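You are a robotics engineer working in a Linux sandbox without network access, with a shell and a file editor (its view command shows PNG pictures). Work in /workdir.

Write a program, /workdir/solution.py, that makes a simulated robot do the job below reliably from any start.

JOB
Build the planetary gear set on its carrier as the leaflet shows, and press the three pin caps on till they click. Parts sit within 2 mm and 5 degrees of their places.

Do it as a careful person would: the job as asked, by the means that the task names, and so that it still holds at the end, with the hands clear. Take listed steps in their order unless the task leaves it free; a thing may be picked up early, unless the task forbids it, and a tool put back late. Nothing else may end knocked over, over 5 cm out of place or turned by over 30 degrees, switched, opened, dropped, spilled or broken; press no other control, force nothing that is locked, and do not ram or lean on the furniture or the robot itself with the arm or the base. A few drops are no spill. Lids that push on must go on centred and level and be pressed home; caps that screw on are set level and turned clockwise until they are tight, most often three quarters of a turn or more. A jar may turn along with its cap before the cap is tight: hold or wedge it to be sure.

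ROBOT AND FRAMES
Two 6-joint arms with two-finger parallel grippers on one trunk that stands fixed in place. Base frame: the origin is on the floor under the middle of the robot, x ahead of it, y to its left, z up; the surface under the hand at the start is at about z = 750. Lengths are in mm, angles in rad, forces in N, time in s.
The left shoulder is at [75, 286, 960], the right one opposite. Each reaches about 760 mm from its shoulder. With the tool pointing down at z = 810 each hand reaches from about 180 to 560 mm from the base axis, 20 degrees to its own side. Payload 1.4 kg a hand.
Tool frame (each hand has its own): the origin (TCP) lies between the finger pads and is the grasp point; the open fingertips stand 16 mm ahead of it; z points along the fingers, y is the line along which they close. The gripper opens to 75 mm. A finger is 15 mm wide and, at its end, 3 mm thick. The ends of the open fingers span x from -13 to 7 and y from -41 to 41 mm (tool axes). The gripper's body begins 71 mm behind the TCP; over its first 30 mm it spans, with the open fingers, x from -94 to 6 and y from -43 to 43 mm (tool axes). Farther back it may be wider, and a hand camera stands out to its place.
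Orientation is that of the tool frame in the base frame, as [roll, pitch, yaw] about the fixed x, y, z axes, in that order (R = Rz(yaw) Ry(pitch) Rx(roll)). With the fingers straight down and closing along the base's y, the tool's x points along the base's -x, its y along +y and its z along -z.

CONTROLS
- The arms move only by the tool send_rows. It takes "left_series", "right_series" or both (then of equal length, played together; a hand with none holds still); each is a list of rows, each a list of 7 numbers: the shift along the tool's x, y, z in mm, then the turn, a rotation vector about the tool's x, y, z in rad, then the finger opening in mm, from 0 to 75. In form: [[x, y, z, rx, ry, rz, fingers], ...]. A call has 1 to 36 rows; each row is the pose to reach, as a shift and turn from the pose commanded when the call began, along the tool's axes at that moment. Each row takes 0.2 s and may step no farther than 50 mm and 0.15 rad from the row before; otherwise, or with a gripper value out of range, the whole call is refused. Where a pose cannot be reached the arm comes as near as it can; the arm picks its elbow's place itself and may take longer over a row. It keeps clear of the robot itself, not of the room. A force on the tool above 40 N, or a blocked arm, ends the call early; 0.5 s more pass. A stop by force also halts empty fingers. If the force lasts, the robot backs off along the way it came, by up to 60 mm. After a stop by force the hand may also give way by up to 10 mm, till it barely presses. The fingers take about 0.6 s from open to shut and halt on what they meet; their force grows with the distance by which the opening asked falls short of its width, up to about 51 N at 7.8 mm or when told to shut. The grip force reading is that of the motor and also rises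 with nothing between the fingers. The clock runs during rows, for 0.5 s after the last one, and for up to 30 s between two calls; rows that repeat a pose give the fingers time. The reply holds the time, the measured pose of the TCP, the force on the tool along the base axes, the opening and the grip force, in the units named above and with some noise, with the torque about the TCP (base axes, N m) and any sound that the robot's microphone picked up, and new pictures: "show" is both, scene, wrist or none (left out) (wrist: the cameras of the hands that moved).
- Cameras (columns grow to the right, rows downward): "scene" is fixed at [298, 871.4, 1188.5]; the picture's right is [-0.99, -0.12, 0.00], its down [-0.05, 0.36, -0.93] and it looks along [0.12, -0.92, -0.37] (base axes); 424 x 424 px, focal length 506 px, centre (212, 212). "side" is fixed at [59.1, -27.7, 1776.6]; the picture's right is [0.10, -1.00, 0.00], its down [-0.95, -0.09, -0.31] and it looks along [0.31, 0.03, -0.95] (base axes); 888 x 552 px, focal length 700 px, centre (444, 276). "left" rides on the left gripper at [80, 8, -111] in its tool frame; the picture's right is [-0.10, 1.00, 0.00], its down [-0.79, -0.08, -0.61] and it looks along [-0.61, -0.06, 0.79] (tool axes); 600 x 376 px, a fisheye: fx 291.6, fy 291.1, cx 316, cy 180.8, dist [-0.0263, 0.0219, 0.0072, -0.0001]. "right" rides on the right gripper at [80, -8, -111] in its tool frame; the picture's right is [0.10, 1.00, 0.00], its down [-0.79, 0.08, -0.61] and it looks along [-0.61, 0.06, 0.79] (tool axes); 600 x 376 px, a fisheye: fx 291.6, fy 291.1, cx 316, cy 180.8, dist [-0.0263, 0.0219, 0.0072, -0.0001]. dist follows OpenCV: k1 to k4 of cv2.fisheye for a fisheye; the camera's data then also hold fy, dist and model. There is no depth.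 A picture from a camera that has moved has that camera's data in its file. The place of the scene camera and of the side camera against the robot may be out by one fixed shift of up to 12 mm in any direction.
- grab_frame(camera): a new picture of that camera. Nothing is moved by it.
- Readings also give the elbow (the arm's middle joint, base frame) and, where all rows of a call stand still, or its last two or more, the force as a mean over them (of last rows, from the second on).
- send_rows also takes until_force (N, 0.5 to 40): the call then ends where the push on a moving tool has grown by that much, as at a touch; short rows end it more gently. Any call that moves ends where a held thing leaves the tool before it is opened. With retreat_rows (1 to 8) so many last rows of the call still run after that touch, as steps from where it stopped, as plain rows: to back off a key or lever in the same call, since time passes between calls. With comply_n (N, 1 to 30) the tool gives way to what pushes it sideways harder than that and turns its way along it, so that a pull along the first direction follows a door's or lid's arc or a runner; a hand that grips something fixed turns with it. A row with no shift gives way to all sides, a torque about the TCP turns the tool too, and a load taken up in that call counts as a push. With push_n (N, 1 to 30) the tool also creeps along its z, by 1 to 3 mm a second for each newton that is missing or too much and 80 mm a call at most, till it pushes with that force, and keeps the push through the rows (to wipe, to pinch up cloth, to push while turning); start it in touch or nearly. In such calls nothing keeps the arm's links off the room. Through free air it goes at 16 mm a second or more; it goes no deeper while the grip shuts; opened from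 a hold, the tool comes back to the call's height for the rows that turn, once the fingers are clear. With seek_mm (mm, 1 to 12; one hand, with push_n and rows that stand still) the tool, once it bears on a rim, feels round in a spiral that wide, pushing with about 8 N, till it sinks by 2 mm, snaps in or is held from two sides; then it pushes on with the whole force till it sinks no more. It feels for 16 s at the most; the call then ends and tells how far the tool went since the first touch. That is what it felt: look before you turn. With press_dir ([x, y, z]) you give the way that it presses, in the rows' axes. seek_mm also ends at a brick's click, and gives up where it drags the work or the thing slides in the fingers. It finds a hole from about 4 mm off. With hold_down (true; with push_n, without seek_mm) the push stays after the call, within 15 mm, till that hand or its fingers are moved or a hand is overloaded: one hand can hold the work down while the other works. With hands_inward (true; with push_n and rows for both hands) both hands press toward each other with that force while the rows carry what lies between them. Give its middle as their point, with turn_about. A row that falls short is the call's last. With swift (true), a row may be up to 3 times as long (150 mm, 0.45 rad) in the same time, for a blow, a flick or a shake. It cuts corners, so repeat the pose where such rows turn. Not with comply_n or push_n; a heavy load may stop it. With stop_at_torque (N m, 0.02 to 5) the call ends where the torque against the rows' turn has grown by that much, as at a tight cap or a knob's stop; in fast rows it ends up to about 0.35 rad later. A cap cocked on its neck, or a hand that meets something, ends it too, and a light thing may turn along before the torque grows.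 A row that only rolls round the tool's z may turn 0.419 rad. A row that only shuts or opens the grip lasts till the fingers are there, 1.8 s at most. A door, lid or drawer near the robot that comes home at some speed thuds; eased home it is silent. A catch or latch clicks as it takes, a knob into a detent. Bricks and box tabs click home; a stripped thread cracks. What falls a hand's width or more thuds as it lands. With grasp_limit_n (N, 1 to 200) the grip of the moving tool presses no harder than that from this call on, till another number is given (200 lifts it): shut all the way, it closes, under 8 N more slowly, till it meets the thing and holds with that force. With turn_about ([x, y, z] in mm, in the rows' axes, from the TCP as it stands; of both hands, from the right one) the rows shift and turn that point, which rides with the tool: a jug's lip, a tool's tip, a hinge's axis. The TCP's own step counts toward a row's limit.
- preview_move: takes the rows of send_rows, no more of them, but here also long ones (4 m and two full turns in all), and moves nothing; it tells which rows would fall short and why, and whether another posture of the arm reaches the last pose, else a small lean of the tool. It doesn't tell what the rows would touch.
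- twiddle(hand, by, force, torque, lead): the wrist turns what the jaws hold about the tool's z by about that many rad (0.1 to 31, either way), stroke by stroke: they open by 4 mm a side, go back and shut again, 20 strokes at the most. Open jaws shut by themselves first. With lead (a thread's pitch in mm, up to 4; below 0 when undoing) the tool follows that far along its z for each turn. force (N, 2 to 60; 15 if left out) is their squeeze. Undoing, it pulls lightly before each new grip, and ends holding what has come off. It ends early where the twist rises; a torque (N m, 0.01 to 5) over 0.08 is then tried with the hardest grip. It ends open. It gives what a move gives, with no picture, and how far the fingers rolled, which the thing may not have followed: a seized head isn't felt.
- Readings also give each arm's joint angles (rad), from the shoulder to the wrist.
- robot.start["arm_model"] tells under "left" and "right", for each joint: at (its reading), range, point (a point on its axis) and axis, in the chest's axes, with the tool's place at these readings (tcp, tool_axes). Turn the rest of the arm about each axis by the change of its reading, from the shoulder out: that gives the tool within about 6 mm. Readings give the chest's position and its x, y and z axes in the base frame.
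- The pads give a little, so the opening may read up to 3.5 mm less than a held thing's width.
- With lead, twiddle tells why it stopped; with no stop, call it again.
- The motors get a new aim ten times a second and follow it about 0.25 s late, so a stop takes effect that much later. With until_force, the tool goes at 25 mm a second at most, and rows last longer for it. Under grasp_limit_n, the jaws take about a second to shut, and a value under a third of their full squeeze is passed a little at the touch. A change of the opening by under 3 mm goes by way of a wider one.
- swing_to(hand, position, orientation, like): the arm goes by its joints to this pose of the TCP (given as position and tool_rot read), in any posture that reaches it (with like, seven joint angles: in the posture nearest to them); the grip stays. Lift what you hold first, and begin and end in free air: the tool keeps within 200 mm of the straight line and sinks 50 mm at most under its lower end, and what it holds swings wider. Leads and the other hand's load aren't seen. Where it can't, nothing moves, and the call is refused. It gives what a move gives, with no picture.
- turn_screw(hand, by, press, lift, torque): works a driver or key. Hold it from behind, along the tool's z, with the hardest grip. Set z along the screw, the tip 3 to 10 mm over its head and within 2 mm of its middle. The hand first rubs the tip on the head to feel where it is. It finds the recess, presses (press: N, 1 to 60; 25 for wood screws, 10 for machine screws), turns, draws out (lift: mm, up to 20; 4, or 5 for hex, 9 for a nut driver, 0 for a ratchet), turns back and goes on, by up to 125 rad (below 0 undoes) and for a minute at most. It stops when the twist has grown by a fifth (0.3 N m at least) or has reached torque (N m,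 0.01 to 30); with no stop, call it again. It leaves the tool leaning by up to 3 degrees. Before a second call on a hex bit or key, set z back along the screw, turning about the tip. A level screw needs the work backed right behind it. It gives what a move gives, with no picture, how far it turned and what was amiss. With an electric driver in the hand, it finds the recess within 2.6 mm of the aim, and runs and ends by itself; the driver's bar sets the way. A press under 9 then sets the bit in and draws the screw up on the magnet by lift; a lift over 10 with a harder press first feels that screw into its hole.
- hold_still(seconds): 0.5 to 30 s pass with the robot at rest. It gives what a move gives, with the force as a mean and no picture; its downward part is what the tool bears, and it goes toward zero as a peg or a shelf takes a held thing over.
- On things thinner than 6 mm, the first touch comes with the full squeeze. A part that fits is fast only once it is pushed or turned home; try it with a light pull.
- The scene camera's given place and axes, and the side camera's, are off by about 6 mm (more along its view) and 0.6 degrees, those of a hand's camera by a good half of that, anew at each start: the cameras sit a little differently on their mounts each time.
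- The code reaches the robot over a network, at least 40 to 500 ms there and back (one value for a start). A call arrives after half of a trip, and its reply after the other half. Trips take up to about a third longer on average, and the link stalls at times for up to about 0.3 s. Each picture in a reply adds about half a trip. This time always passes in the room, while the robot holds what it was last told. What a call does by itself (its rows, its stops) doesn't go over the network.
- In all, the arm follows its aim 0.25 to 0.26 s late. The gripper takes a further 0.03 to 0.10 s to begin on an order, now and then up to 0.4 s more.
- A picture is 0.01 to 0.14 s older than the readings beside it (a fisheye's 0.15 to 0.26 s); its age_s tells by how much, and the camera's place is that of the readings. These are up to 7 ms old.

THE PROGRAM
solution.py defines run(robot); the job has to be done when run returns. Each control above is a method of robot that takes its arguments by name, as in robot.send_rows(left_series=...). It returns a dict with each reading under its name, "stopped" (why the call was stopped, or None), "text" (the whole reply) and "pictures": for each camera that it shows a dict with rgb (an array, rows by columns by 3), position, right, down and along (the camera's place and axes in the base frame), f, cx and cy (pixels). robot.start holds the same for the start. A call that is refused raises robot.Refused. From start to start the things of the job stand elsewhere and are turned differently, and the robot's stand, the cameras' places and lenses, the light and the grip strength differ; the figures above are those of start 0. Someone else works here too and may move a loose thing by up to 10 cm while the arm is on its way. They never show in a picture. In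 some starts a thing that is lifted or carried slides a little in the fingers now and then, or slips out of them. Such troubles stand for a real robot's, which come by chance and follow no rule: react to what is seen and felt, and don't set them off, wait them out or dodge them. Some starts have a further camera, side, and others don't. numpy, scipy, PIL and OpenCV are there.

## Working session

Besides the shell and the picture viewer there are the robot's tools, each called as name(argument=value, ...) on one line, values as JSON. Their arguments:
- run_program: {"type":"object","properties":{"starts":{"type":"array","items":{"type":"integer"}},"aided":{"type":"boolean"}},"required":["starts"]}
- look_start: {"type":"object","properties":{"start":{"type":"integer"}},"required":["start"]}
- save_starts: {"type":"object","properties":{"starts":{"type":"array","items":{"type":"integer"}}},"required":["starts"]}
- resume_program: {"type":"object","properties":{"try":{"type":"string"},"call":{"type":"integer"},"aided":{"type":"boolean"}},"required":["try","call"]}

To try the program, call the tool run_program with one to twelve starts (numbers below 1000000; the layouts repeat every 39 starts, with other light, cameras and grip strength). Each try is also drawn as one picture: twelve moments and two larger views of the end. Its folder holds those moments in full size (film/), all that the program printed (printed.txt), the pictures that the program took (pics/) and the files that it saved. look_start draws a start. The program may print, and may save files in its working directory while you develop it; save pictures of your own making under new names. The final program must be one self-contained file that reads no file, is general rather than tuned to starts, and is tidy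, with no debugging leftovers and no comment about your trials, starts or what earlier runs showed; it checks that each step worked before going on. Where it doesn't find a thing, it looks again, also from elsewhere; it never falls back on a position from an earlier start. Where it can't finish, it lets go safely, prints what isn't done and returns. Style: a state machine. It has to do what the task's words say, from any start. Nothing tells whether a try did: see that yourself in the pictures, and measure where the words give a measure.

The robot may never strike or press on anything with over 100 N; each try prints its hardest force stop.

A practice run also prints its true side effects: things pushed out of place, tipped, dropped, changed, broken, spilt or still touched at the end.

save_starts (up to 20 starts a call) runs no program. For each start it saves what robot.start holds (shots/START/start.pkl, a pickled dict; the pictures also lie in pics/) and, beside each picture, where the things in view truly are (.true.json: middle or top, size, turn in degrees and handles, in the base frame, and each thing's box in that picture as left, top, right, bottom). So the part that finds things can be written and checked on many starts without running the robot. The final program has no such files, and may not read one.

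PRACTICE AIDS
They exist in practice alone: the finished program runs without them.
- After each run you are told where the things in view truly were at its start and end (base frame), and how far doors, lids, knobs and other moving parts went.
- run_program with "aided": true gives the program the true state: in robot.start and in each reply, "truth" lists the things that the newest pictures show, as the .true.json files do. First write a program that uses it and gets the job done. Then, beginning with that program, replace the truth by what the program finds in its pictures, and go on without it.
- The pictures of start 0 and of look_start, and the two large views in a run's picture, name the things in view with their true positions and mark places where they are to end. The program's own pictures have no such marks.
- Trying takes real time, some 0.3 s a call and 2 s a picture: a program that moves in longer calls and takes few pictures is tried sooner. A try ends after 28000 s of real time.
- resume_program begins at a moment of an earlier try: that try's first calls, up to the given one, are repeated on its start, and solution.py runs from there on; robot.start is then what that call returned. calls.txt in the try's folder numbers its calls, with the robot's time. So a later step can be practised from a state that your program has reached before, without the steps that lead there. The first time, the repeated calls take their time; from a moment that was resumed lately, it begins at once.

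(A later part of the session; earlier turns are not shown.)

```bash
cd /workdir && cat summ.py calls.py show.py plantest.py; ls runs | tail -30
```

```text
import sys,glob,re
for d in sorted(glob.glob('runs/%s*'%sys.argv[1]),key=lambda d:int(d.split('start')[-1].split('_')[0])):
    out=[]
    for l in open(d+'/notes.txt'):
        w=l.split()
        if ' * STEP' in l:
            m=re.search(r'\] (left|right) lean (\S+)',l);out.append('|%s%s%s%s%s'%(w[4][:2],'' if len(sys.argv)<3 else '@'+w[0],m[1][0].upper(),m[2] if m[2]!='0' else '','v' if 'via' in l else ''))
        elif 'lowered to' in l: out.append('%.0f'%float(w[4]))
        elif 'SETBACK' in l: out.append('!'+''.join(x[0] for x in w[2:]))
        elif 'SURVEY' in l: out.append('SURVEY')
    s=' '.join(out);s=re.sub(r'( !\w+)(\1)+',r'\1*',s)
    print(d.split('start')[-1],s)
from lib import *
D=load('runs/%s/log.pkl'%sys.argv[1]); a,b=map(int,sys.argv[2].split('-')); prev=None
for l in D['LOG']:
    if a-1<=l['n']<=b:
        h='left' if 'left_series' in l['kw'] else 'right'; rows=np.array(l['kw'][h+'_series']); o=l['o']
        T=frame(Rotation.from_euler('xyz',o[h+'_tool_rot']).as_matrix(),o[h+'_position'])
        if prev is not None and prev[0]==h:
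            E=prev[1]@frame(spin(rows[-1,3:6]),rows[-1,:3]); c=change_to(T,E); m=change_to(E,prev[1])
            print(l['n'],h[0],len(rows),'asked',m[:3].round(1),(m[3:]/DEG).round(1),'miss',c[:3].round(1),(c[3:]/DEG).round(1),'at',T[:3,3].round(0),'q',np.array(o[h+'_joint angles'])[[0,1,3,4,5,6]],'F',np.array(o[h+'_contact_force']),'w',o[h+'_width'],'dt %.1f'%(o['time']-prev[2]))
        prev=(h,T,o['time'])
#!/usr/bin/env python3
# show.py run [tag-substring|n:a-b] [scale] [raw]
import sys;sys.path.insert(0,'/workdir')
from lib import *
def views(run):
    d=run if '/' in run else (glob.glob(f'/workdir/runs/{run}')+glob.glob(f'/workdir/runs/{run}*'))[0]
    D=load(d+'/log.pkl');D['dir']=d;D['startno']=int(d.split('start')[-1].split('_')[0])
    if not os.path.exists(d+'/index.pkl'):
        pickle.dump({int(cv2.imread(f).sum(dtype=np.int64)):f for f in glob.glob(d+'/pics/*.png')},open(d+'/index.pkl','wb'))
    idx=pickle.load(open(d+'/index.pkl','rb'))
    D['VIEWS']=[Lazy(v,file=idx.get(v['lens'].get('sum'))) for v in D['VIEWS']];D['idx']=idx
    return D
class Lazy(dict):
    def __missing__(v,k):
        if k!='view': raise KeyError(k)
        lens=v['lens'] if 'rgb' in v['lens'] else dict(v['lens'],rgb=cv2.imread(v['file'])[...,::-1])
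        return View(lens,v['tool'],v['mount'],v['opening'])
if __name__=='__main__':
    a=sys.argv;V=views(a[1])['VIEWS'];sel=a[2] if len(a)>2 else ''
    if sel.startswith('n:'):
        rs=[list(map(int,r.split('-'))) for r in sel[2:].split(',')];V=[v for v in V if any(r[0]<=v['n']<=r[-1] for r in rs)]
    else: V=[v for v in V if sel in v['tag']]
    sc=int(a[3]) if len(a)>3 else 2;crop=(180,20,450,260) if 'full' not in a else (0,0,600,270)
    ims=[]
    for v in V[:12]:
        im=draw(v['view'],[] if 'raw' in a else v['items'],sc,crop=crop);cv2.putText(im,'%d %s'%(v['n'],v['tag']),(3,14),0,.5,(0,255,255));ims.append(im)
    print(len(V));mont(ims,'/workdir/v/a.png',cols=max(1,min(len(ims),1700//ims[0].shape[1])))
from lib import *
import collections
def test(s,seed):
    st=pickle.load(open(f'shots/{s}/start.pkl','rb'));W=World();rng=np.random.default_rng(seed)
    for h in HANDS: W.errors[h]=rng.normal(size=18)*W.ERROR_SPREAD*.8
    arms=[Arm(Fake(st),h,W) for h in HANDS];W.mat.bare=np.ones_like(W.mat.bare);car=None
    T=truth(s)
    for k,c,yaw,tilt in T:
        p=Part(k,upright([*c[:2],rest_height(k)],(yaw+120)*DEG if k is CARRIER else yaw*DEG),4);W.parts.append(p)
        if k is CARRIER: car=p
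    if car is None:
        car=Part(CARRIER,upright([*CARS.get(s,(495,65)),780],30*DEG),4);W.parts.append(car)
        for p in W.parts[:-1]:
            if length(p.place-car.place)<90: return 'unknown carrier'
    out=[]
    for step in LEAFLET:
        seat=car.pose@upright(step.seat)
        for n in range(3):
            c=[(p,r) for p in W.of_kind(step.kind)[:1] for r in [plan(arms,p,seat)]]
            if not c: out.append('none');break
            p,r=c[0]
            if not r: out.append('%s!NOPLAN(%d,%d)'%(step.kind.name[:2],*p.place));p.present=False;break
            p.present=False;k=p.kind;arm=r.arm
            ld=Load(arm,k,r.pick,inverse(r.pick.pose(p.pose))@p.pose)
            poses=[raised(r.pick.pose(p.pose),k.height-k.hold.tips+17),raised(r.pick.pose(p.pose),-6)]
            poses+=[ld.tool_for(r.put,r.goal,h,t*k.hold.twist*DEG) for h in ((step.entry-step.seat[2]+21,-3) if r.final else (18,-6)) for t in (-1,0,1)]
            bad=[i for i,q in enumerate(poses) if arm.slack(q)<0 or arm.overhead(q,r.pick.carry_height) is None]
            out.append('%s%s%.0f%s%s'%(k.name[:2],arm.hand[0].upper(),r.pick.lean/DEG,'' if r.final else 'v','!%s'%bad if bad else ''))
            if r.final: break
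            W.parts.append(Part(k,r.goal,5,handed=True))
        car.build_on(step)
    return ' '.join(out)
CARS={}
for s in range(int(sys.argv[1]),39,2): print(s,test(s,s),flush=True)
017_start90
017_start99
018_start117
018_start118
018_start120
018_start121
018_start122
018_start123
018_start128
018_start129
018_start131
018_start135
018_start138
018_start146
019_start0
019_start117
020_start131
020_start177
021_start198
021_start199
021_start205
021_start207
021_start209
021_start220
021_start221
021_start224
021_start225
021_start226
021_start228
021_start232
```

```bash
cd /workdir && python3 summ.py 021 n; python3 calls.py 021_start220 119-127; python3 calls.py 021_start207 588-606
```

```text
198 |wa@73L -0 |wa@107L -1 |wa@142R20 2 |be@174L -0 |be@206L -0 |be@239R20 2 |su@272L 1 |pl@301L -1 |pl@337L20 -0 |pl@377R20 1 |ri@413L -2 |sp@442L -0 |ca@474L10 -3 -2 -3 -5 -6 !tcdngi |ca@590L !sir3(hthtltttcpintmo |ca@611L10 1 |ca@642R30v |ca@664L10 10 10 10 9 9 !tcdngi |ca@739L10 2 |ca@768L10 2
199 |wa@75L10 -1 |wa@112R -0 |wa@150L -0 |be@181L -2 |be@215L -1 |be@248R -3 |su@278L -1 |pl@310Rv |pl@332L -1 |pl@368L30 -1 |pl@407R20 -0 |ri@445L -2 |sp@477L 1 |ca@507L10 1 |ca@539R-10 -2 |ca@572R20 1
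205 |wa@75L10 -1 |wa@110Rv |wa@133L -1 |wa@169R10v |wa@192L -1 |be@225L20 -2 |be@256L20 -1 |be@288L -1 |su@320L20 -1 |pl@351L10 -2 |pl@389L 18 18 -2 |pl@460L -2 |ri@497L -1 |sp@530L 0 |ca@564L 1 |ca@595Rv |ca@617L10 1 |ca@647L10 1
207 |wa@78R30 1 |wa@113Rv |wa@139L10 0 |wa@175R -1 |be@206R30 -2 |be@240L10 -1 |be@274R -2 |su@307L -1 |pl@340R30 -0 |pl@378L10 18 -2 |pl@432R -2 |ri@472L10 -2 |sp@507R20 -0 |ca@537R30 -1 !sir6(htawbtcpintmo |ca@590R40v !sir1(htfottpila4N(rafatstcpintmo |ca@596R50v !tfdncotc |ca@622R30 -4 -30 -4 -26 -3 !tcdngi |ca@733R30 -3 -26 -2 -26 -4 !tcdngi |ca@842R30 -5 -28 -2 -33 -4 !tcdngi |ca@950R30 -4 -27 -6 -27 -7 !tcdngi |ca@1060R30 -9 -13 -6 -8 -22 !tcdngi |ca@1166R30 -6 -30 -2 -32 -10 !tcdngi |ca@1277R30 -6 -27 -7 -25 -6 !tcdngi
209 |wa@75L20 !tfdncotw |wa@95L20 -1 |wa@131L 0 |wa@164L -1 |be@198L -2 |be@232R20 !tbinlt |be@244L -1 |be@276R -2 |su@309L 0 |pl@338L -2 |pl@379R-20 -2 |pl@414R20 -0 |ri@451L -1 |sp@482L -1 |ca@513L 1 |ca@544R-30v |ca@566L10 1 |ca@596L 2
220 |wa@75L -1 |wa@110R !sir3(htfottpila4N(rafatstcpintmo |wa@142R 34 0 |wa@190R10 -0 |be@225L -0 |be@256R !tadngt* |be@296R -2 |be@332L30 -1 |su@367L 0 |pl@397R10v |pl@419L -0 |pl@458R !sir1(htfottpila4N(rafatstcpintmo |pl@464R30v |pl@488L 0 |pl@527R10 -0 |ri@563L -1 |sp@594L -0 |ca@626L10 0 |ca@656L10 -0 |ca@687R20 -1
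221 |wa@77L -0 |wa@116L20 -1 |wa@154L 0 |be@186L20 -1 |be@219L20 13 -2 |be@264L -1 |su@295L -0 |pl@325L -2 |pl@361L20 -2 |pl@400L20 -1 |ri@436L -1 |sp@467L -1 |ca@498L 1 |ca@527L10 0 |ca@556R50v |ca@581L 2
224 |wa@78R 0 |wa@110R -0 |wa@143R-20 -1 |be@174R -1 |be@206R !tbinlt |be@219R -1 |be@250R-20 -3 SURVEY SURVEY |su@448L -1 |pl@481R -1 |pl@519R-10 -2 |pl@555R -1 |ri@594L -0 |sp@625L-20 -1 |ca@661R10 1 |ca@690R10 -0 |ca@719R10 -0
225 |wa@78Rv |wa@102L -0 |wa@135L10 -1 |wa@184Rv |wa@207L 0 |be@240R10v |be@262L -2 |be@295L10 -2 |be@328L -1 |su@361L10 !tsinlt |su@372L -1 |pl@404L10 -1 |pl@444R20v |pl@467L10 -0 |pl@506Rv |pl@528L10 -0 |ri@564L -2 |sp@593L10 -0 |ca@625L30 1 |ca@659R20v !tcinlt |ca@664R20v |ca@687L10 2 |ca@717L10 0
226 |wa@77L -1 |wa@110L10 -1 |wa@143L20 -1 |be@175L20 -1 |be@207L20 -1 |be@239L20 -1 |su@271L 0 |pl@302Rv |pl@324L -2 |pl@362L 0 |pl@398L !tfmsotwrtp |pl@408L -0 |ri@445L -2 |sp@479L -0 |ca@511R20v |ca@533L 1 |ca@561L10 -0 |ca@590L 2
228 |wa@75L -1 |wa@109L10 -2 |wa@145L -1 |be@177L -2 |be@213L30 -0 |be@246L20 -1 |su@280L10 -2 |pl@314Rv |pl@336L -1 |pl@373R20v |pl@395L -2 |pl@433R30v |pl@454L -2 |ri@491L -2 |sp@522L 0 |ca@553Rv |ca@574L10 1 |ca@606R30v |ca@628L10 2 |ca@659L10 2
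232 |wa@75L -2 |wa@110L -1 |wa@143R10v |wa@168L -1 |be@200L20 -2 |be@232L -0 |be@264L10 -0 |su@296L -2 |pl@325L 1 |pl@363R -3 |pl@403L-10 !sir9(hthtltttcpintmo |pl@422L -1 |ri@458L -1 |sp@488L -1 |ca@520L 1 |ca@554L10 1 |ca@586R10 0
119 r 1 asked [0. 0. 0.] [0. 0. 0.] miss [0. 0. 0.] [0. 0. 0.] at [442. -67. 767.] q [0.54 0.98 1.23 0.85 1.57 0.05] F [-0.1 -0.3  3.4] w 22.4 dt 0.7
120 r 1 asked [2.  1.7 7.5] [ 0.2 -0.4 -0. ] miss [-0.2 -1.1 -6. ] [0.  0.2 0. ] at [443. -66. 768.] q [0.54 0.98 1.22 0.85 1.57 0.05] F [ 3.2  2.1 -0.5] w 22.4 dt 1.0
121 r 4 asked [-0.1 -0.1 22. ] [0. 0. 0.] miss [-3.9 -1.2 -9.3] [-0.6  0.8  0.1] at [439. -67. 781.] q [0.54 0.96 1.21 0.91 1.57 0.05] F [-0.4 -0.3 -1.2] w 22.4 dt 1.4
122 r 19 asked [-27.4 162.6  66.8] [  4.7   3.7 -69.8] miss [-0.6  0.5  3. ] [ 0.1 -0.6  0.2] at [411.  96. 851.] q [0.76 1.13 0.6  1.32 1.57 1.49] F [-5.6 -4.6 -1.4] w 22.4 dt 4.4
123 r 1 asked [0. 0. 0.] [0. 0. 0.] miss [-0.3 -0.3  0.4] [-0.   0.2 -0. ] at [411.  95. 851.] q [0.76 1.13 0.6  1.32 1.57 1.49] F [-3.4 -3.  -0.4] w 22.4 dt 0.8
124 r 12 asked [ 1.6  4.4 -4.9] [-0.4  0.1 -0.1] miss [25.  20.3 12.2] [ 5.3 -5.6 -0.3] at [438. 120. 859.] q [0.76 1.22 0.41 1.29 1.57 1.5 ] F [-0.5 -1.5 -0.6] w 22.4 dt 3.1
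125 r 12 asked [-3.6 -7.  -9. ] [-2.6  1.4 -0.1] miss [ -0.5   3.2 -10.2] [ 1.   0.2 -0.6] at [434. 116. 840.] q [0.76 1.24 0.46 1.28 1.57 1.51] F [-26.2 -25.   -2.2] w 22.4 dt 3.0
126 r 1 asked [0. 0. 0.] [0. 0. 0.] miss [-1.7 -1.2 -3.2] [-0.3  0.5 -0. ] at [432. 115. 836.] q [0.76 1.24 0.46 1.28 1.57 1.51] F [-24.1 -23.5  -2.3] w 22.4 dt 0.8
127 r 12 asked [-8.5 -5.5 -7.3] [-2.2  2.5  0.5] miss [13.4  8.   1. ] [ 2.8 -2.8 -0.9] at [437. 118. 830.] q [0.76 1.26 0.45 1.26 1.57 1.51] F [ 3.2  3.2 -0.4] w 22.4 dt 1.1
588 r 1 asked [0. 0. 0.] [0. 0. 0.] miss [ 0.8 -0.2  0.9] [ 0.  -0.2  0. ] at [ 506. -151.  876.] q [0.26 0.96 0.81 1.32 1.58 0.87] F [-1.1 -0.2 -0.5] w 75.0 dt 1.0
589 r 14 asked [157.3 -52.8  -4.6] [ -7.9 -34.7  35.3] miss [-1.1 -0.7  3.5] [ 0.1  0.2 -0.5] at [ 662. -204.  875.] q [0.15 1.05 0.75 0.7  1.59 0.13] F [-8.  -0.8 -0.6] w 75.0 dt 8.5
590 r 1 asked [0. 0. 0.] [0. 0. 0.] miss [0.5 0.3 0. ] [-0.  -0.1 -0. ] at [ 663. -204.  875.] q [0.15 1.05 0.75 0.7  1.59 0.13] F [-2.3 -0.1 -0.2] w 75.0 dt 1.0
591 r 6 asked [ 47.4   1.6 -76.8] [ 0.7 -4.9  2.3] miss [-0.4 -0.3  1.5] [ 0.1 -0.3 -0. ] at [ 710. -203.  800.] q [0.14 1.33 0.53 0.54 1.56 0.08] F [-1.4  0.3 -0.5] w 26.2 dt 6.2
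592 r 1 asked [0. 0. 0.] [0. 0. 0.] miss [0.6 0.1 0.9] [ 0.1 -0.2  0.1] at [ 711. -202.  801.] q [0.14 1.34 0.53 0.54 1.56 0.08] F [-6.1 -0.6 -0.9] w 26.2 dt 1.0
593 r 12 asked [ 4.3 -0.8 -7. ] [-0.  0. -0.] miss [ -5.8  -0.5 -16.4] [-0.2  1.5  0. ] at [ 709. -204.  778.] q [0.14 1.41 0.46 0.56 1.56 0.08] F [ 5.7  0.7 -1.8] w 26.2 dt 3.5
594 r 5 asked [-43.4  -1.5 101.7] [ 0.2  2.8 -2.5] miss [-1.9 -1.5 -7.5] [-0.2  1.4 -0. ] at [ 664. -207.  872.] q [0.15 1.06 0.74 0.7  1.58 0.13] F [8.5 0.6 1. ] w 26.2 dt 5.6
595 r 2 asked [0. 0. 0.] [0. 0. 0.] miss [ 3.   1.4 13.2] [ 0.2 -2.   0. ] at [ 667. -205.  885.] q [0.15 1.03 0.77 0.67 1.58 0.13] F [ 1.7 -0.7  0.5] w 75.0 dt 1.7
596 r 1 asked [0. 0. 0.] [0. 0. 0.] miss [ 0.   0.  -0.1] [0. 0. 0.] at [ 667. -205.  885.] q [0.15 1.03 0.77 0.67 1.58 0.13] F [1.9 0.1 0.1] w 75.0 dt 1.0
597 r 10 asked [ 47.9   6.7 -74.2] [  0.7 -14.8 -27.8] miss [ 2.2 -0.4 10.6] [-0.1 -0.7  0.3] at [ 717. -199.  821.] q [0.23 1.18 0.86 0.24 2.   0.51] F [2.8 0.2 0.5] w 26.4 dt 7.8
598 r 1 asked [0. 0. 0.] [0. 0. 0.] miss [-0.1  0.2  0. ] [0.1 0.1 0. ] at [ 717. -199.  821.] q [0.23 1.18 0.86 0.24 2.   0.51] F [1.2 0.  0.3] w 26.4 dt 1.0
599 r 12 asked [-2.   3.4 -7. ] [0. 0. 0.] miss [-1.  -1.3 -5.6] [-0.2  0.4 -0.1] at [ 714. -197.  809.] q [0.23 1.19 0.88 0.21 2.01 0.52] F [ 0.5 -0.2  0. ] w 26.4 dt 3.4
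600 r 12 asked [-2.1  1.  -7. ] [ 0.1  0.6 -0.1] miss [-0.4  1.2  0.5] [ 0.2 -0.1 -0.1] at [ 711. -195.  802.] q [0.24 1.2  0.89 0.21 2.01 0.53] F [-2.7 -0.5  0.2] w 26.4 dt 3.2
601 r 12 asked [-0.4 -0.5 -7. ] [-0.1  0.2  0. ] miss [2.  0.2 4.2] [ 0.2 -0.5 -0.1] at [ 713. -195.  799.] q [0.24 1.21 0.89 0.2  2.01 0.53] F [0.6 0.3 0.3] w 26.4 dt 3.3
602 r 12 asked [-6.6 -0.9 -7. ] [-0.3  2.   0.2] miss [-1.1 -0.5 -4.6] [-0.1  0.1 -0.1] at [ 705. -196.  788.] q [0.24 1.22 0.9  0.22 2.01 0.53] F [-0.4 -0.6  0. ] w 26.4 dt 3.2
603 r 12 asked [ 5.9  0.9 -7. ] [ 0.3 -1.6 -0. ] miss [0.8 2.1 4.7] [0.1 0.3 0.1] at [ 712. -193.  785.] q [0.24 1.24 0.87 0.2  2.01 0.53] F [ 6.3  1.4 -1. ] w 26.4 dt 3.2
604 r 12 asked [-6.2 -0.9 -5.7] [-0.3  1.8  0.2] miss [-0.2 -0.6 -2.1] [ 0.1 -0.5 -0.3] at [ 706. -195.  778.] q [0.24 1.24 0.9  0.2  2.01 0.53] F [-5.1 -1.2  0.9] w 26.4 dt 3.2
605 r 2 asked [0. 0. 0.] [0. 0. 0.] miss [ 0.8 -0.1  2.6] [ 0.1 -0.   0.1] at [ 706. -195.  780.] q [0.24 1.24 0.89 0.21 2.   0.53] F [-2.3 -0.9  0.6] w 0.0 dt 1.5
606 r 1 asked [1.7 1.3 5.3] [ 0.3 -0.4 -0.1] miss [-1.4 -0.8 -5.3] [-0.3  0.3  0.1] at [ 707. -194.  780.] q [0.24 1.24 0.88 0.21 2.01 0.53] F [ 3.1  0.5 -0.2] w 0.0 dt 1.0
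```

```bash
cd /workdir && cat lib.py; grep -n "" runs/021_start198/notes.txt | awk -F: '{ $1=""; print }' | awk '$1>=540' | grep -v "STATE" | cut -c1-170 | head -150
```

```text
import glob,pickle,json,time,sys
from mont import mont
_src=''.join(open(f).read() for f in sorted(glob.glob('/workdir/src/[0-9]*.py')))
open('/workdir/core.py','w').write(_src)
from core import *
exec(open('/workdir/src/debug.py').read())
np.set_printoptions(precision=2,suppress=True,linewidth=170)
NAMES={'pinion washer':WASHER,'needle bearing':BEARING,'planet pinion':PLANET,'sun pinion':SUN,'ring gear':RING,'carrier spider':SPIDER,'pin cap':CAP,'planet carrier':CARRIER}
def truth(s):
    th={}
    for f in glob.glob(f'/workdir/shots/{s%39}/pics/*.true.json'):
        for t in json.load(open(f))['things']:
            if t['name'] in NAMES: th[(t['name'],tuple(t['centre']))]=(NAMES[t['name']],np.array(t['centre']),t['yaw'],t['tilt'])
    return list(th.values())
def rawview(o,h):
    j=o['pictures'][h];T=frame(Rotation.from_euler('xyz',o[h+'_tool_rot']).as_matrix(),o[h+'_position'])
    C=frame(Rotation.from_matrix(np.array([j['right'],j['down'],j['along']]).T).as_matrix(),j['position'])
    return View(j,T,inverse(T)@C,o[h+'_width'])
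def draw(view,items,scale=2,gamma=.65,crop=None):
    im=np.clip(255*(view.rgb[...,::-1]/255)**gamma,0,255).astype(np.uint8)
    im=cv2.resize(im,None,fx=scale,fy=scale,interpolation=cv2.INTER_CUBIC)
    for it in items:
        shape,pose=it[:2];txt=it[2] if len(it)>2 else ''
        p=trace_edges(view,shape.edges,shape.solids,pose)[0]
        for u in view.project(carry(pose,p)):
            u=np.round((u+.5)*scale-.5).astype(int);cv2.circle(im,tuple(map(int,u)),1 if scale>3 else 0,(255,0,255),-1)
        u=view.project(pose[:3,3])*scale
        if txt: cv2.putText(im,txt,(int(u[0])+12,int(u[1])),0,.4,(0,255,255))
    if crop: im=im[crop[1]*scale:crop[3]*scale,crop[0]*scale:crop[2]*scale]
    return np.ascontiguousarray(im)
class Fake:
    def __init__(s,st): s.start=st
def replay(run):
    D=pickle.load(open(f'runs/{run}/log.pkl','rb'));W=World();A={h:Arm(Fake(D['start']),h,W) for h in HANDS}
    def view(h,i):
        o=D['LOG'][i]['o'];A[h]._note(o);return A[h].view_of(o['pictures'][h])
    return D,W,A,view
CARRIERS={}
def truth(s):
    th={}
    for f in glob.glob(f'/workdir/shots/{s%39}/pics/*.true.json'):
        for t in json.load(open(f))['things']:
            if t['name'] in NAMES: th[(t['name'],tuple(t['centre']))]=(NAMES[t['name']],np.array(t['centre']),t['yaw'],t['tilt'])
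    return list(th.values())
 540 press 31.0 [484.22  95.52 821.14] [-1.2  0.8 27.7]
 543 held -0.1 0.18 -2.2 0.21 -7.3 0.31 -8.1 0.30 [-0.04  0.32] [-0.08 -0.    0.  ]
 543 carrier [ 0.07 -0.03 -0.03] [-0.02  0.07 -0.05] 0.61 0.30
 544 held -0.4 0.19 -2.6 0.20 -7.8 0.44 -9.0 0.24 [-0.05  0.26] [-0.24 -0.05  0.01]
 544 * SLID
 544 carrier [-0.03  0.02  0.01] [0.02 0.03 0.  ] 0.59 0.28
 545 descend [1.49 0.64 3.12] [-0.23 -0.05  0.28] lead [-1.49 -0.64  0.29] lag 3.0 [ 4.5 -1.8 -0.1]
 546 descend [-1.61  1.54 -1.58] [0.26 0.4  0.26] lead [-0.37 -0.54 -1.41] lag 1.4 [-2.   0.6  0.1]
 546 *   lowered to -4.6 [-3.57  0.77 -4.57] [-2.   0.6  0.1]
 547 press 6.0 [478.76  95.   834.73] [ 3.5 -1.5  5.8]
 548 press 8.5 [479.72  96.74 833.86] [-4.2  1.6  5.8]
 549 press 11.0 [479.07  95.81 833.35] [-0.3 -0.2  7.9]
 550 press 13.5 [478.78  95.42 832.85] [-1.4 -0.7  9.2]
 551 press 16.0 [478.77  95.61 833.15] [ 1.7 -0.2 13.9]
 552 press 18.5 [478.88  95.11 832.45] [ 1.9 -0.5 17. ]
 553 press 21.0 [478.42  94.39 831.96] [-0.5  1.1 19.2]
 554 press 23.5 [478.7   94.81 831.77] [-0.2 -0.2 20.8]
 555 press 26.0 [479.02  95.32 831.4 ] [-2.3  1.8 21.6]
 556 press 28.5 [478.43  94.7  830.89] [-0.6  1.3 25.3]
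 557 press 31.0 [477.13  95.15 829.29] [ 0.4  0.2 28.1]
 560 held -0.1 0.27 -1.9 0.29 -5.4 0.24 -10.0 0.18 [-0.12  0.34] [-0.19 -0.08  0.01]
 560 carrier [ 0.42 -0.12 -0.03] [ 0.08 -0.02  0.24] 0.60 0.29
 561 held 0.1 0.30 -2.6 0.19 -5.4 0.21 -10.5 0.24 [-0.13  0.53] [-0.1 -0.   0. ]
 561 carrier [ 0.02  0.   -0.03] [ 0.04 -0.02 -0.1 ] 0.56 0.29
 562 descend [ 0.86 -0.52 18.32] [-0.18 -0.28  0.27] lead [-0.86  0.52 -2.1 ] lag 5.8 [ 3.5 -2.2  0.3]
 563 descend [-1.54  1.58 10.42] [0.38 0.65 0.05] lead [-1.64 -0.03 -2.77] lag 2.8 [-1.6  0.7  0.7]
 564 descend [ 0.96 -0.22  1.72] [ 0.26 -0.19  0.12] lead [-0.96  0.22 -1.07] lag 1.1 [-2.3  1.3 -0.3]
 565 descend [-0.24  0.78 -3.18] [ 0.2  -0.2   0.11] lead [ 0.24 -0.78  1.33] lag 0.0 [-1.6  1.7 -1. ]
 565 *   lowered to -6.2 [-0.29  0.79 -6.18] [-1.6  1.7 -1. ]
 566 press 6.0 [482.9   95.55 834.15] [-0.7  1.7  4.3]
 567 press 8.5 [482.52  94.95 833.63] [-3.8  2.2  5.8]
 568 press 11.0 [485.29  95.87 829.56] [1.  0.1 1.7]
 569 press 13.5 [485.35  95.43 825.29] [-1.1  1.   7.2]
 570 press 16.0 [485.45  95.52 824.99] [ 0.7 -0.6 11.3]
 571 press 18.5 [484.76  94.61 824.48] [ 0.1 -0.4 12. ]
 572 press 21.0 [484.77  94.69 824.1 ] [ 0.2  0.9 15.1]
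 573 press 23.5 [484.98  94.92 823.72] [-0.2  1.5 16.6]
 574 press 26.0 [484.79  94.8  823.32] [ 1.2 -1.  21.7]
 575 press 28.5 [484.4   95.01 823.03] [ 0.4 -0.1 22.4]
 576 press 31.0 [482.69  95.65 821.42] [-0.1  0.6 25.3]
 578 SETBACK the cap does not go in
 581 held -1.0 0.12 -1.2 0.15 -4.8 0.03 -9.0 0.03 [-0.01 -0.05] [ 0.03 -0.    0.  ]
 582 descend [ 2.06 -0.36 18.77] [ 0.05 -0.5   0.21] lead [-0.62  0.11  0.  ] lag 0.0 [-0.3  2.3 -0.9]
 583 descend [ 1.16 -0.36 11.97] [-0.16 -0.28 -0.01] lead [-0.35  0.11 -0.2 ] lag 0.2 [ 1.3 -2.  -0.2]
 584 descend [ 0.26 -0.06  5.27] [-0.14 -0.02  0.01] lead [-0.08  0.02 -0.5 ] lag 0.5 [-1.6  1.8 -0.1]
 585 descend [ 0.26 -0.16  0.47] [0.02 0.04 0.01] lead [-0.26  0.16 -0.97] lag 1.0 [-0.7  0.7 -0.2]
 590 inspected cap [327.52 -86.65 750.  ] 4.0 [0. 0. 0.] 1
 590 * STEP 12 cap [327.52 -86.65 750.  ] left lean 0 pick 300 put 50 cost 3.1 
 592 pregrasp cap [1.42 1.67 0.07] 0.79 1.00
 593 descend [-0.99 -1.31 17.14] [-0.15 -0.01 -0.28] lead [ 0.3   0.39 -0.52] lag 0.5 [ 0.6 -2.   0. ]
 594 descend [-1.39  0.29 10.64] [ 0.03 -0.   -0.05] lead [ 0.42 -0.09 -1.02] lag 1.0 [0.1 1.8 0.3]
 595 descend [ 0.21 -1.31  3.44] [-0.03 -0.03  0.01] lead [-0.06  0.39 -0.82] lag 0.8 [ 0.5 -1.1  0.2]
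 596 descend [ 0.01 -0.21  0.04] [-0.13 -0.07  0.12] lead [-0.    0.06 -0.85] lag 0.9 [-0.5 -0.5  0.7]
 597 gripped 14.7 [-0.37  0.15  0.15] held [ 0.24  0.   19.05]
 598 gauge [-1.12  0.25 -0.02] [ 0.  0. -0.] 0.67 0.39
 601     {} stopped in row 3 (left hand)  the held thing left the tool; the commanded pose is now the measured one
 601 SETBACK stopped in row 3 (left hand)  the held thing left the tool; the commanded pose is now the measured one
 601 * SEARCH cap [324.69 -81.31 750.  ]
 606 * SEARCH cap [327.52 -86.65 750.  ]
 611 inspected cap [385.44 187.54 750.  ] 4.0 [0. 0. 0.] 1
 611 * STEP 12 cap [385.44 187.54 750.  ] left lean 10 pick 340 put 230 cost 3.5 
 613 pregrasp cap [ 0.2   1.12 -0.21] 0.71 1.00
 614 descend [ 0.24 -0.05 16.3 ] [ 0.17  0.02 -0.01] lead [-0.07  0.01  0.  ] lag 0.0 [-0.1  0.3 -0.6]
 615 descend [-0.86  0.55  8.7 ] [ 0.14 -0.03 -0.01] lead [ 0.26 -0.17  0.  ] lag 0.0 [-1.6 -0.5  1.3]
 616 descend [-0.36  0.05  2.2 ] [ 0.23  0.12 -0.01] lead [ 0.11 -0.02 -0.5 ] lag 0.5 [0.4 0.1 1. ]
 617 descend [ 1.84 -0.55 -0.6 ] [-0.24 -0.15  0.06] lead [-0.55  0.16 -0.2 ] lag 0.2 [-0.6  0.4  0.1]
 618 gripped 15.0 [ 1.77 -0.54 -0.56] held [ 2.48  0.   19.27]
 619 gauge [-0.53 -0.13  0.09] [ 0.04  0.01 -0.01] 0.75 0.42
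 623 held 0.1 0.71 -4.1 0.21 -5.7 0.20 -7.8 0.29 [-0.13  0.07] [-0.02 -0.07 -0.  ]
 623 carrier [0.18 0.01 1.08] [ 0.77  0.55 -0.69] 0.48 0.25
 624 descend [-0.66  1.68  2.91] [-0.06  0.11  0.11] lead [ 0.2 -0.5  0. ] lag 0.0 [-1.2  1.1  0.4]
 625 descend [0.94 0.78 0.51] [-0.19  0.08  0.02] lead [-0.28 -0.23 -0.51] lag 0.5 [ 3.1 -2.1  0.8]
 626 held 0.1 0.65 -0.0 0.62 -4.6 0.35 -11.0 0.22 [-0.04 -0.04] [ 0.06 -0.02  0.  ]
 626 carrier [ 0.03  1.06 -0.05] [ 0.28  0.04 -0.18] 0.58 0.25
 627 descend [-3.02 -0.94 11.26] [-0.01  0.27  0.13] lead [0.91 0.28 0.  ] lag 0.0 [-3.8  2.7 -0.3]
 628 descend [-0.12 -1.84  9.56] [ 0.21  0.01 -0.16] lead [ 0.12  1.84 -5.3 ] lag 5.3 [ 3.8 -2.1  2.5]
 629 descend [-1.22  0.36  3.96] [ 0.28  0.37 -0.31] lead [-4.12  1.57 -5.57] lag 5.7 [ 1.6 -0.5  2. ]
 630 descend [-1.02  0.26  3.96] [ 0.28  0.37 -0.31] lead [-3.52  1.38 -9.6 ] lag 9.6 [-0.5  0.   2. ]
 630 *   lowered to 1.0 [-1.02  0.13  1.03] [-0.5  0.   2. ]
 631 press 6.0 [483.73  95.04 826.04] [-1.5  0.6  4.8]
 632 press 8.5 [483.57  94.57 825.54] [0.1 0.7 8.4]
 633     {} heard  snap
 633 press 11.0 [483.81  95.7  824.66] [1.  0.7 8.9]
 638 seated? cap base 0.60 -0.6 0.71 1.00
 642 inspected cap [573.85 -42.64 750.  ] 4.0 [0. 0. 0.] 1
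 642 * STEP 13 cap [573.85 -42.64 750.  ] right lean 30 pick 30 put 50 cost 1.4 via [320.  24.]
 644 pregrasp cap [3.33 2.43 0.14] 0.29 1.00
 645 descend [-0.18  1.72 23.02] [ 0.48 -0.07  0.05] lead [ 0.18 -1.72 -5.15] lag 8.6 [-1.4 -0.7  0. ]
 646 descend [-8.08 -2.28 12.92] [-0.51  1.94 -0.  ] lead [-2.69 -3.   -5.29] lag 5.5 [-0.7  1.3 -0.1]
 647 descend [-8.08 -2.08  5.32] [-0.53  1.99 -0.  ] lead [-0.6  -2.16 -5.14] lag 4.9 [-0.4 -0.3  0.5]
 648 descend [-6.18 -0.78  0.42] [-0.33  1.52 -0.  ] lead [-1.   -2.75 -5.55] lag 5.4 [ 0.6 -0.2  0.6]
 649 gripped 14.7 [-5.59 -0.86 -0.11] held [ 1.27  0.   22.19]
 650 gauge [ 1.63 -0.36 -0.84] [ 0.05  0.05 -0.03] 0.71 0.45
 654 held 0.2 0.71 -2.6 0.05 -6.6 0.08 -9.1 0.11 [ 0.05 -0.04] [0.04 0.04 0.  ]
 655 descend [ 1.45  2.19 20.34] [0.37 0.03 0.  ] lead [-0.44 -0.66 -0.6 ] lag 0.6 [0.4 0.3 1.2]
 656 descend [-0.75  1.19 13.14] [ 0.45 -0.05  0.  ] lead [ 0.22 -0.36 -0.4 ] lag 0.4 [-1.7 -1.2 -0.4]
 657 descend [0.35 0.49 8.94] [ 0.1  -0.07 -0.  ] lead [-0.11 -0.15  0.  ] lag 0.0 [-0.7  0.5  0.9]
 658 descend [-0.05  0.39  3.94] [ 0.18 -0.15  0.06] lead [ 0.05 -0.39 -2.  ] lag 2.0 [ 0.5 -1.   0.2]
 659 descend [0.35 0.39 2.94] [ 0.18 -0.15  0.06] lead [-0.35 -0.39 -4.94] lag 4.9 [-0.7 -1.2  3.4]
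 664 inspected cap [316.45  20.08 750.  ] 4.0 [0. 0. 0.] 1
 664 * STEP 13 cap [316.45  20.08 750.  ] left lean 10 pick 310 put 330 cost 1.5 
 666 pregrasp cap [ 1.52  1.57 -0.01] 0.74 1.00
 667 descend [ 1.59 -0.29 20.19] [-0.09 -0.38  0.03] lead [-0.48  0.09  0.  ] lag 0.0 [ 0.7 -1.3  0.9]
 668 descend [ 0.19  1.21 12.39] [ 0.25 -0.17 -0.15] lead [-0.06 -0.36  0.  ] lag 0.0 [0.3 0.6 0.7]
 669 descend [ 0.29 -0.39  5.39] [ 0.16 -0.02 -0.23] lead [-0.09  0.12  0.  ] lag 0.0 [-0.5  0.4  0.1]
 670 descend [-0.91  0.21 -0.51] [ 0.11  0.07 -0.14] lead [ 0.27 -0.06  0.  ] lag 0.0 [ 0.7  1.5 -0.4]
 671 gripped 15.0 [-0.72  0.19 -0.62] held [-0.23  0.   19.79]
 672 gauge [-0.36  0.56  0.06] [ 0.01 -0.01 -0.  ] 0.25 0.42
 676 held 0.5 0.67 -0.6 0.06 -4.8 0.33 -9.8 0.30 [0.12 0.01] [ 0.09  0.1  -0.  ]
 676 carrier [-0.5   2.56 -0.48] [ 0.29 -0.42 -3.13] 0.44 0.22
 676 * carrier turned -3.1
 677 descend [-0.24 -0.51  2.58] [-0.36  0.36 -0.03] lead [0.07 0.15 0.  ] lag 0.0 [ 1.3 -1.2 -0.6]
 678 descend [-1.54  0.59 -0.42] [-0.13  0.47 -0.13] lead [ 0.46 -0.18  0.  ] lag 0.0 [-1.3  1.   0.4]
 679 held 0.9 0.67 -3.2 0.06 -6.9 0.19 -7.4 0.29 [0.01 0.03] [-0.05 -0.04  0.  ]
 679 carrier [ 0.37 -0.45 -0.24] [-0.61 -0.2  -0.49] 0.46 0.20
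 680 descend [ 0.99 -0.43 14.7 ] [ 0.02 -0.35  0.4 ] lead [-0.99  0.43 -2.  ] lag 2.1 [ 0.2 -0.9  0.4]
 681 descend [ 0.19 -1.33 12.7 ] [ 0.02 -0.35  0.23] lead [-0.19  1.33 -7.  ] lag 7.1 [ 1.4 -1.1  2.9]
 682 descend [ 0.49 -0.03 12.4 ] [-0.19 -0.33  0.26] lead [-6.15  2.85 -8.73] lag 8.8 [-0.6  0.1  2.6]
 682 *   blocked at 9.4 [ 0.47 -0.09]
 683 rock [-0.71  0.17 12.  ] [-0.54  0.03  0.22] lead [-4.34  2.37 -7.65] [-3.3  2.1  2.3]
 683 *   blocked at 9.0 [-0.76  0.07]
 684 rock [ 0.29  1.17 12.7 ] [ 0.3  -0.35  0.39] lead [-5.3   1.41 -8.73] [ 1.4 -1.1  2.4]
 684 *   lowered to 9.7 [0.2  1.07 9.66] [ 1.4 -1.1  2.4]
 687 held 0.4 0.67 0.3 0.72 -6.0 0.16 -9.3 0.25 [ 0.12 -0.1 ] [0.15 0.1  0.  ]
 687 carrier [-0.1  -0.24 -0.28] [0.   0.01 0.04] 0.45 0.21
 688 descend [ 0.42 -0.11  6.91] [ 0.36 -0.56  0.38] lead [-0.42  0.11 -2.6 ] lag 6.6 [-4.6  1.9 -0.4]
 689 descend [-3.78  1.39 -0.19] [0.8  0.79 0.17] lead [-0.31  0.22 -1.91] lag 1.9 [ 0.5 -0.1  0.9]
 690 held 0.6 0.61 -3.4 0.35 -4.4 0.29 -10.0 0.25 [ 0.03 -0.07] [ 0.09  0.08 -0.  ]
 690 carrier [ 0.1  -0.42 -0.28] [-0.09 -0.1  -0.68] 0.47 0.19
 691 descend [-0.08  0.58 13.55] [0.14 0.16 0.42] lead [ 0.02 -0.17 -1.05] lag 1.1 [-1.9  1.3  0.1]
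 692 descend [ 0.42 -0.32 12.95] [-0.06 -0.26 -0.13] lead [-0.42  0.32 -7.45] lag 7.5 [-0.5  1.9  4.7]
 692 *   blocked at 10.0 [ 0.36 -0.36]
 693 rock [ 0.22  0.38 12.75] [-0.73 -0.01 -0.2 ] lead [-5.36  2.17 -7.88] [-4.1  2.8  2.2]
 693 *   blocked at 9.8 [0.17 0.33]
 694 rock [ 0.22  0.48 13.25] [ 0.13 -0.65 -0.17] lead [-5.31  2.16 -8.56] [-2.3  1.3  0.9]
 694 *   lowered to 10.3 [ 0.12  0.4  10.19] [-2.3  1.3  0.9]
 697 held 0.4 0.82 -3.3 0.29 -6.6 0.16 -9.2 0.22 [0.14 0.03] [0.1  0.19 0.  ]
 697 carrier [0.49 0.27 0.4 ] [-0.03 -0.04  0.25] 0.44 0.22
 698 descend [0.48 0.67 6.92] [ 0.05 -0.3  -0.19] lead [-0.48 -0.67 -1.63] lag 6.9 [-2.7  1.1 -0.4]
 699 descend [-4.32  2.57 -1.58] [ 0.48  1.28 -0.19] lead [-0.15 -0.12 -0.51] lag 0.5 [-3.5  2.9 -0.2]
 700 held 1.1 0.61 -1.2 0.12 -7.2 0.19 -8.7 0.38 [-0.05  0.02] [-0.06 -0.1   0.  ]
 700 carrier [-0.18  0.31 -0.17] [-0.04 -0.08 -0.2 ] 0.45 0.18
 701 descend [-0.04  0.03 13.42] [-0.02  0.1  -0.16] lead [ 0.01 -0.01 -0.92] lag 0.9 [ 0.5 -1.6  1.5]
 702 descend [-0.14  0.13 12.82] [-0.2  -0.12 -0.16] lead [ 0.14 -0.13 -7.32] lag 7.3 [-1.7 -0.2  3.3]
 703 descend [-0.44 -0.27 13.02] [-0.19  0.24  0.03] lead [-5.37  3.18 -9.32] lag 9.4 [ 2.9 -2.3  4.7]
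 703 *   blocked at 10.0 [-0.47 -0.36]
 704 rock [-0.74 -0.77 12.72] [-0.84  0.78 -0.08] lead [-4.27  3.31 -7.81] [ 0.4 -0.1  4.9]
 704 *   blocked at 9.7 [-0.74 -0.86]
 705 rock [-1.24 -1.07 12.52] [-1.13  0.43 -0.02] lead [-3.65  3.68 -7.88] [-1.2  1.3  2.2]
 705 *   lowered to 9.5 [ 0.51 -2.17  9.73] [-1.2  1.3  2.2]
```

```bash
cd /workdir && awk '$1>=470 && $1<=500' runs/021_start198/notes.txt | cut -c1-170; python3 show.py runs/021_start198 n:474-512 3
```

```text
470 STATE check
472 seated? spider base 0.51 1.3:0.54 0.79
472 STATE choose
472 STATE inspect
474 inspected cap [345.58 -98.41 750.  ] 4.0 [0. 0. 0.] 1
474 STATE pick
474 * STEP 12 cap [345.58 -98.41 750.  ] left lean 10 pick 310 put 20 cost 2.8 
476 pregrasp cap [2.21 0.94 0.14] 0.71 1.00
477 descend [-0.98 -2.25 23.94] [-0.56 -0.34 -0.13] lead [ 0.3   0.67 -0.19] lag 0.2 [-0.8  1.5  0.6]
478 descend [ 0.02 -1.65 15.64] [-0.27 -0.16 -0.19] lead [-0.    0.49  0.  ] lag 0.0 [-0.4  2.3  1.3]
479 descend [-1.18  0.25  9.14] [-0.12 -0.07 -0.19] lead [ 0.36 -0.08 -0.5 ] lag 0.5 [-0.4  1.4  0. ]
480 descend [ 1.32 -1.35  2.74] [-0.12 -0.07  0.04] lead [-0.39  0.4  -1.1 ] lag 1.1 [ 0.9 -1.8  0.2]
481 descend [-0.08  0.35 -0.16] [-0.12 -0.07  0.04] lead [ 0.03 -0.11 -0.94] lag 0.9 [-0.3  2.7 -0.2]
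482 gripped 14.7 [-0.09  0.34 -0.15] held [ 0.33  0.   20.06]
483 gauge [ 2.46 -0.55 -0.41] [-0.01 -0.03  0.  ] 0.47 0.45
485 STATE place
487 held -1.5:0.17 -3.2:0.20 -6.7:0.21 -10.1:0.48 [-0.03  0.16] [-0.07  0.02  0.  ]
487 * SLID
487 carrier [-0.77  1.71  0.84] [0.9  1.13 0.24] 0.53 0.30
488 held -0.0:0.48 -2.5:0.20 -4.3:0.23 -9.8:0.19 [0.05 0.01] [-0.03  0.07 -0.  ]
488 carrier [-0.14  0.08  0.08] [ 0.3   0.26 -0.01] 0.57 0.30
489 descend [-0.15  1.11 13.74] [0.2  0.18 0.01] lead [ 0.04 -0.33 -1.24] lag 1.2 [-2.1  0.8 -0.4]
490 descend [-0.95  1.11  4.64] [ 0.51  0.65 -0.04] lead [ 0.28 -0.33  0.  ] lag 0.0 [-1.   1.1  0.4]
491 descend [1.05 0.71 0.44] [-0.05 -0.28  0.06] lead [-1.05 -0.71 -0.44] lag 0.4 [ 1.  -1.9  0.4]
491 *   lowered to -2.6 [ 1.01  0.76 -2.53] [ 1.  -1.9  0.4]
492 press 6.0 [483.76  93.9  833.23] [0.1 0.8 5.5]
493 press 8.5 [484.16  95.01 832.75] [ 2.1 -0.5  8.6]
494 press 11.0 [483.97  95.13 832.12] [-2.3  0.4 10. ]
495 press 13.5 [483.78  94.62 831.89] [-0.2 -0.4 13. ]
496 press 16.0 [483.31  93.82 831.7 ] [ 2.1 -0.8 15.2]
497 press 18.5 [483.42  94.1  831.31] [-0.7  0.9 16.3]
498 press 21.0 [485.43  94.53 827.71] [-0.5  2.1 18.8]
499 press 23.5 [486.55  94.42 824.19] [ 1.5  0.  19.3]
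500 press 26.0 [486.69  96.53 823.4 ] [ 1.5 -0.8 22. ]
7
```

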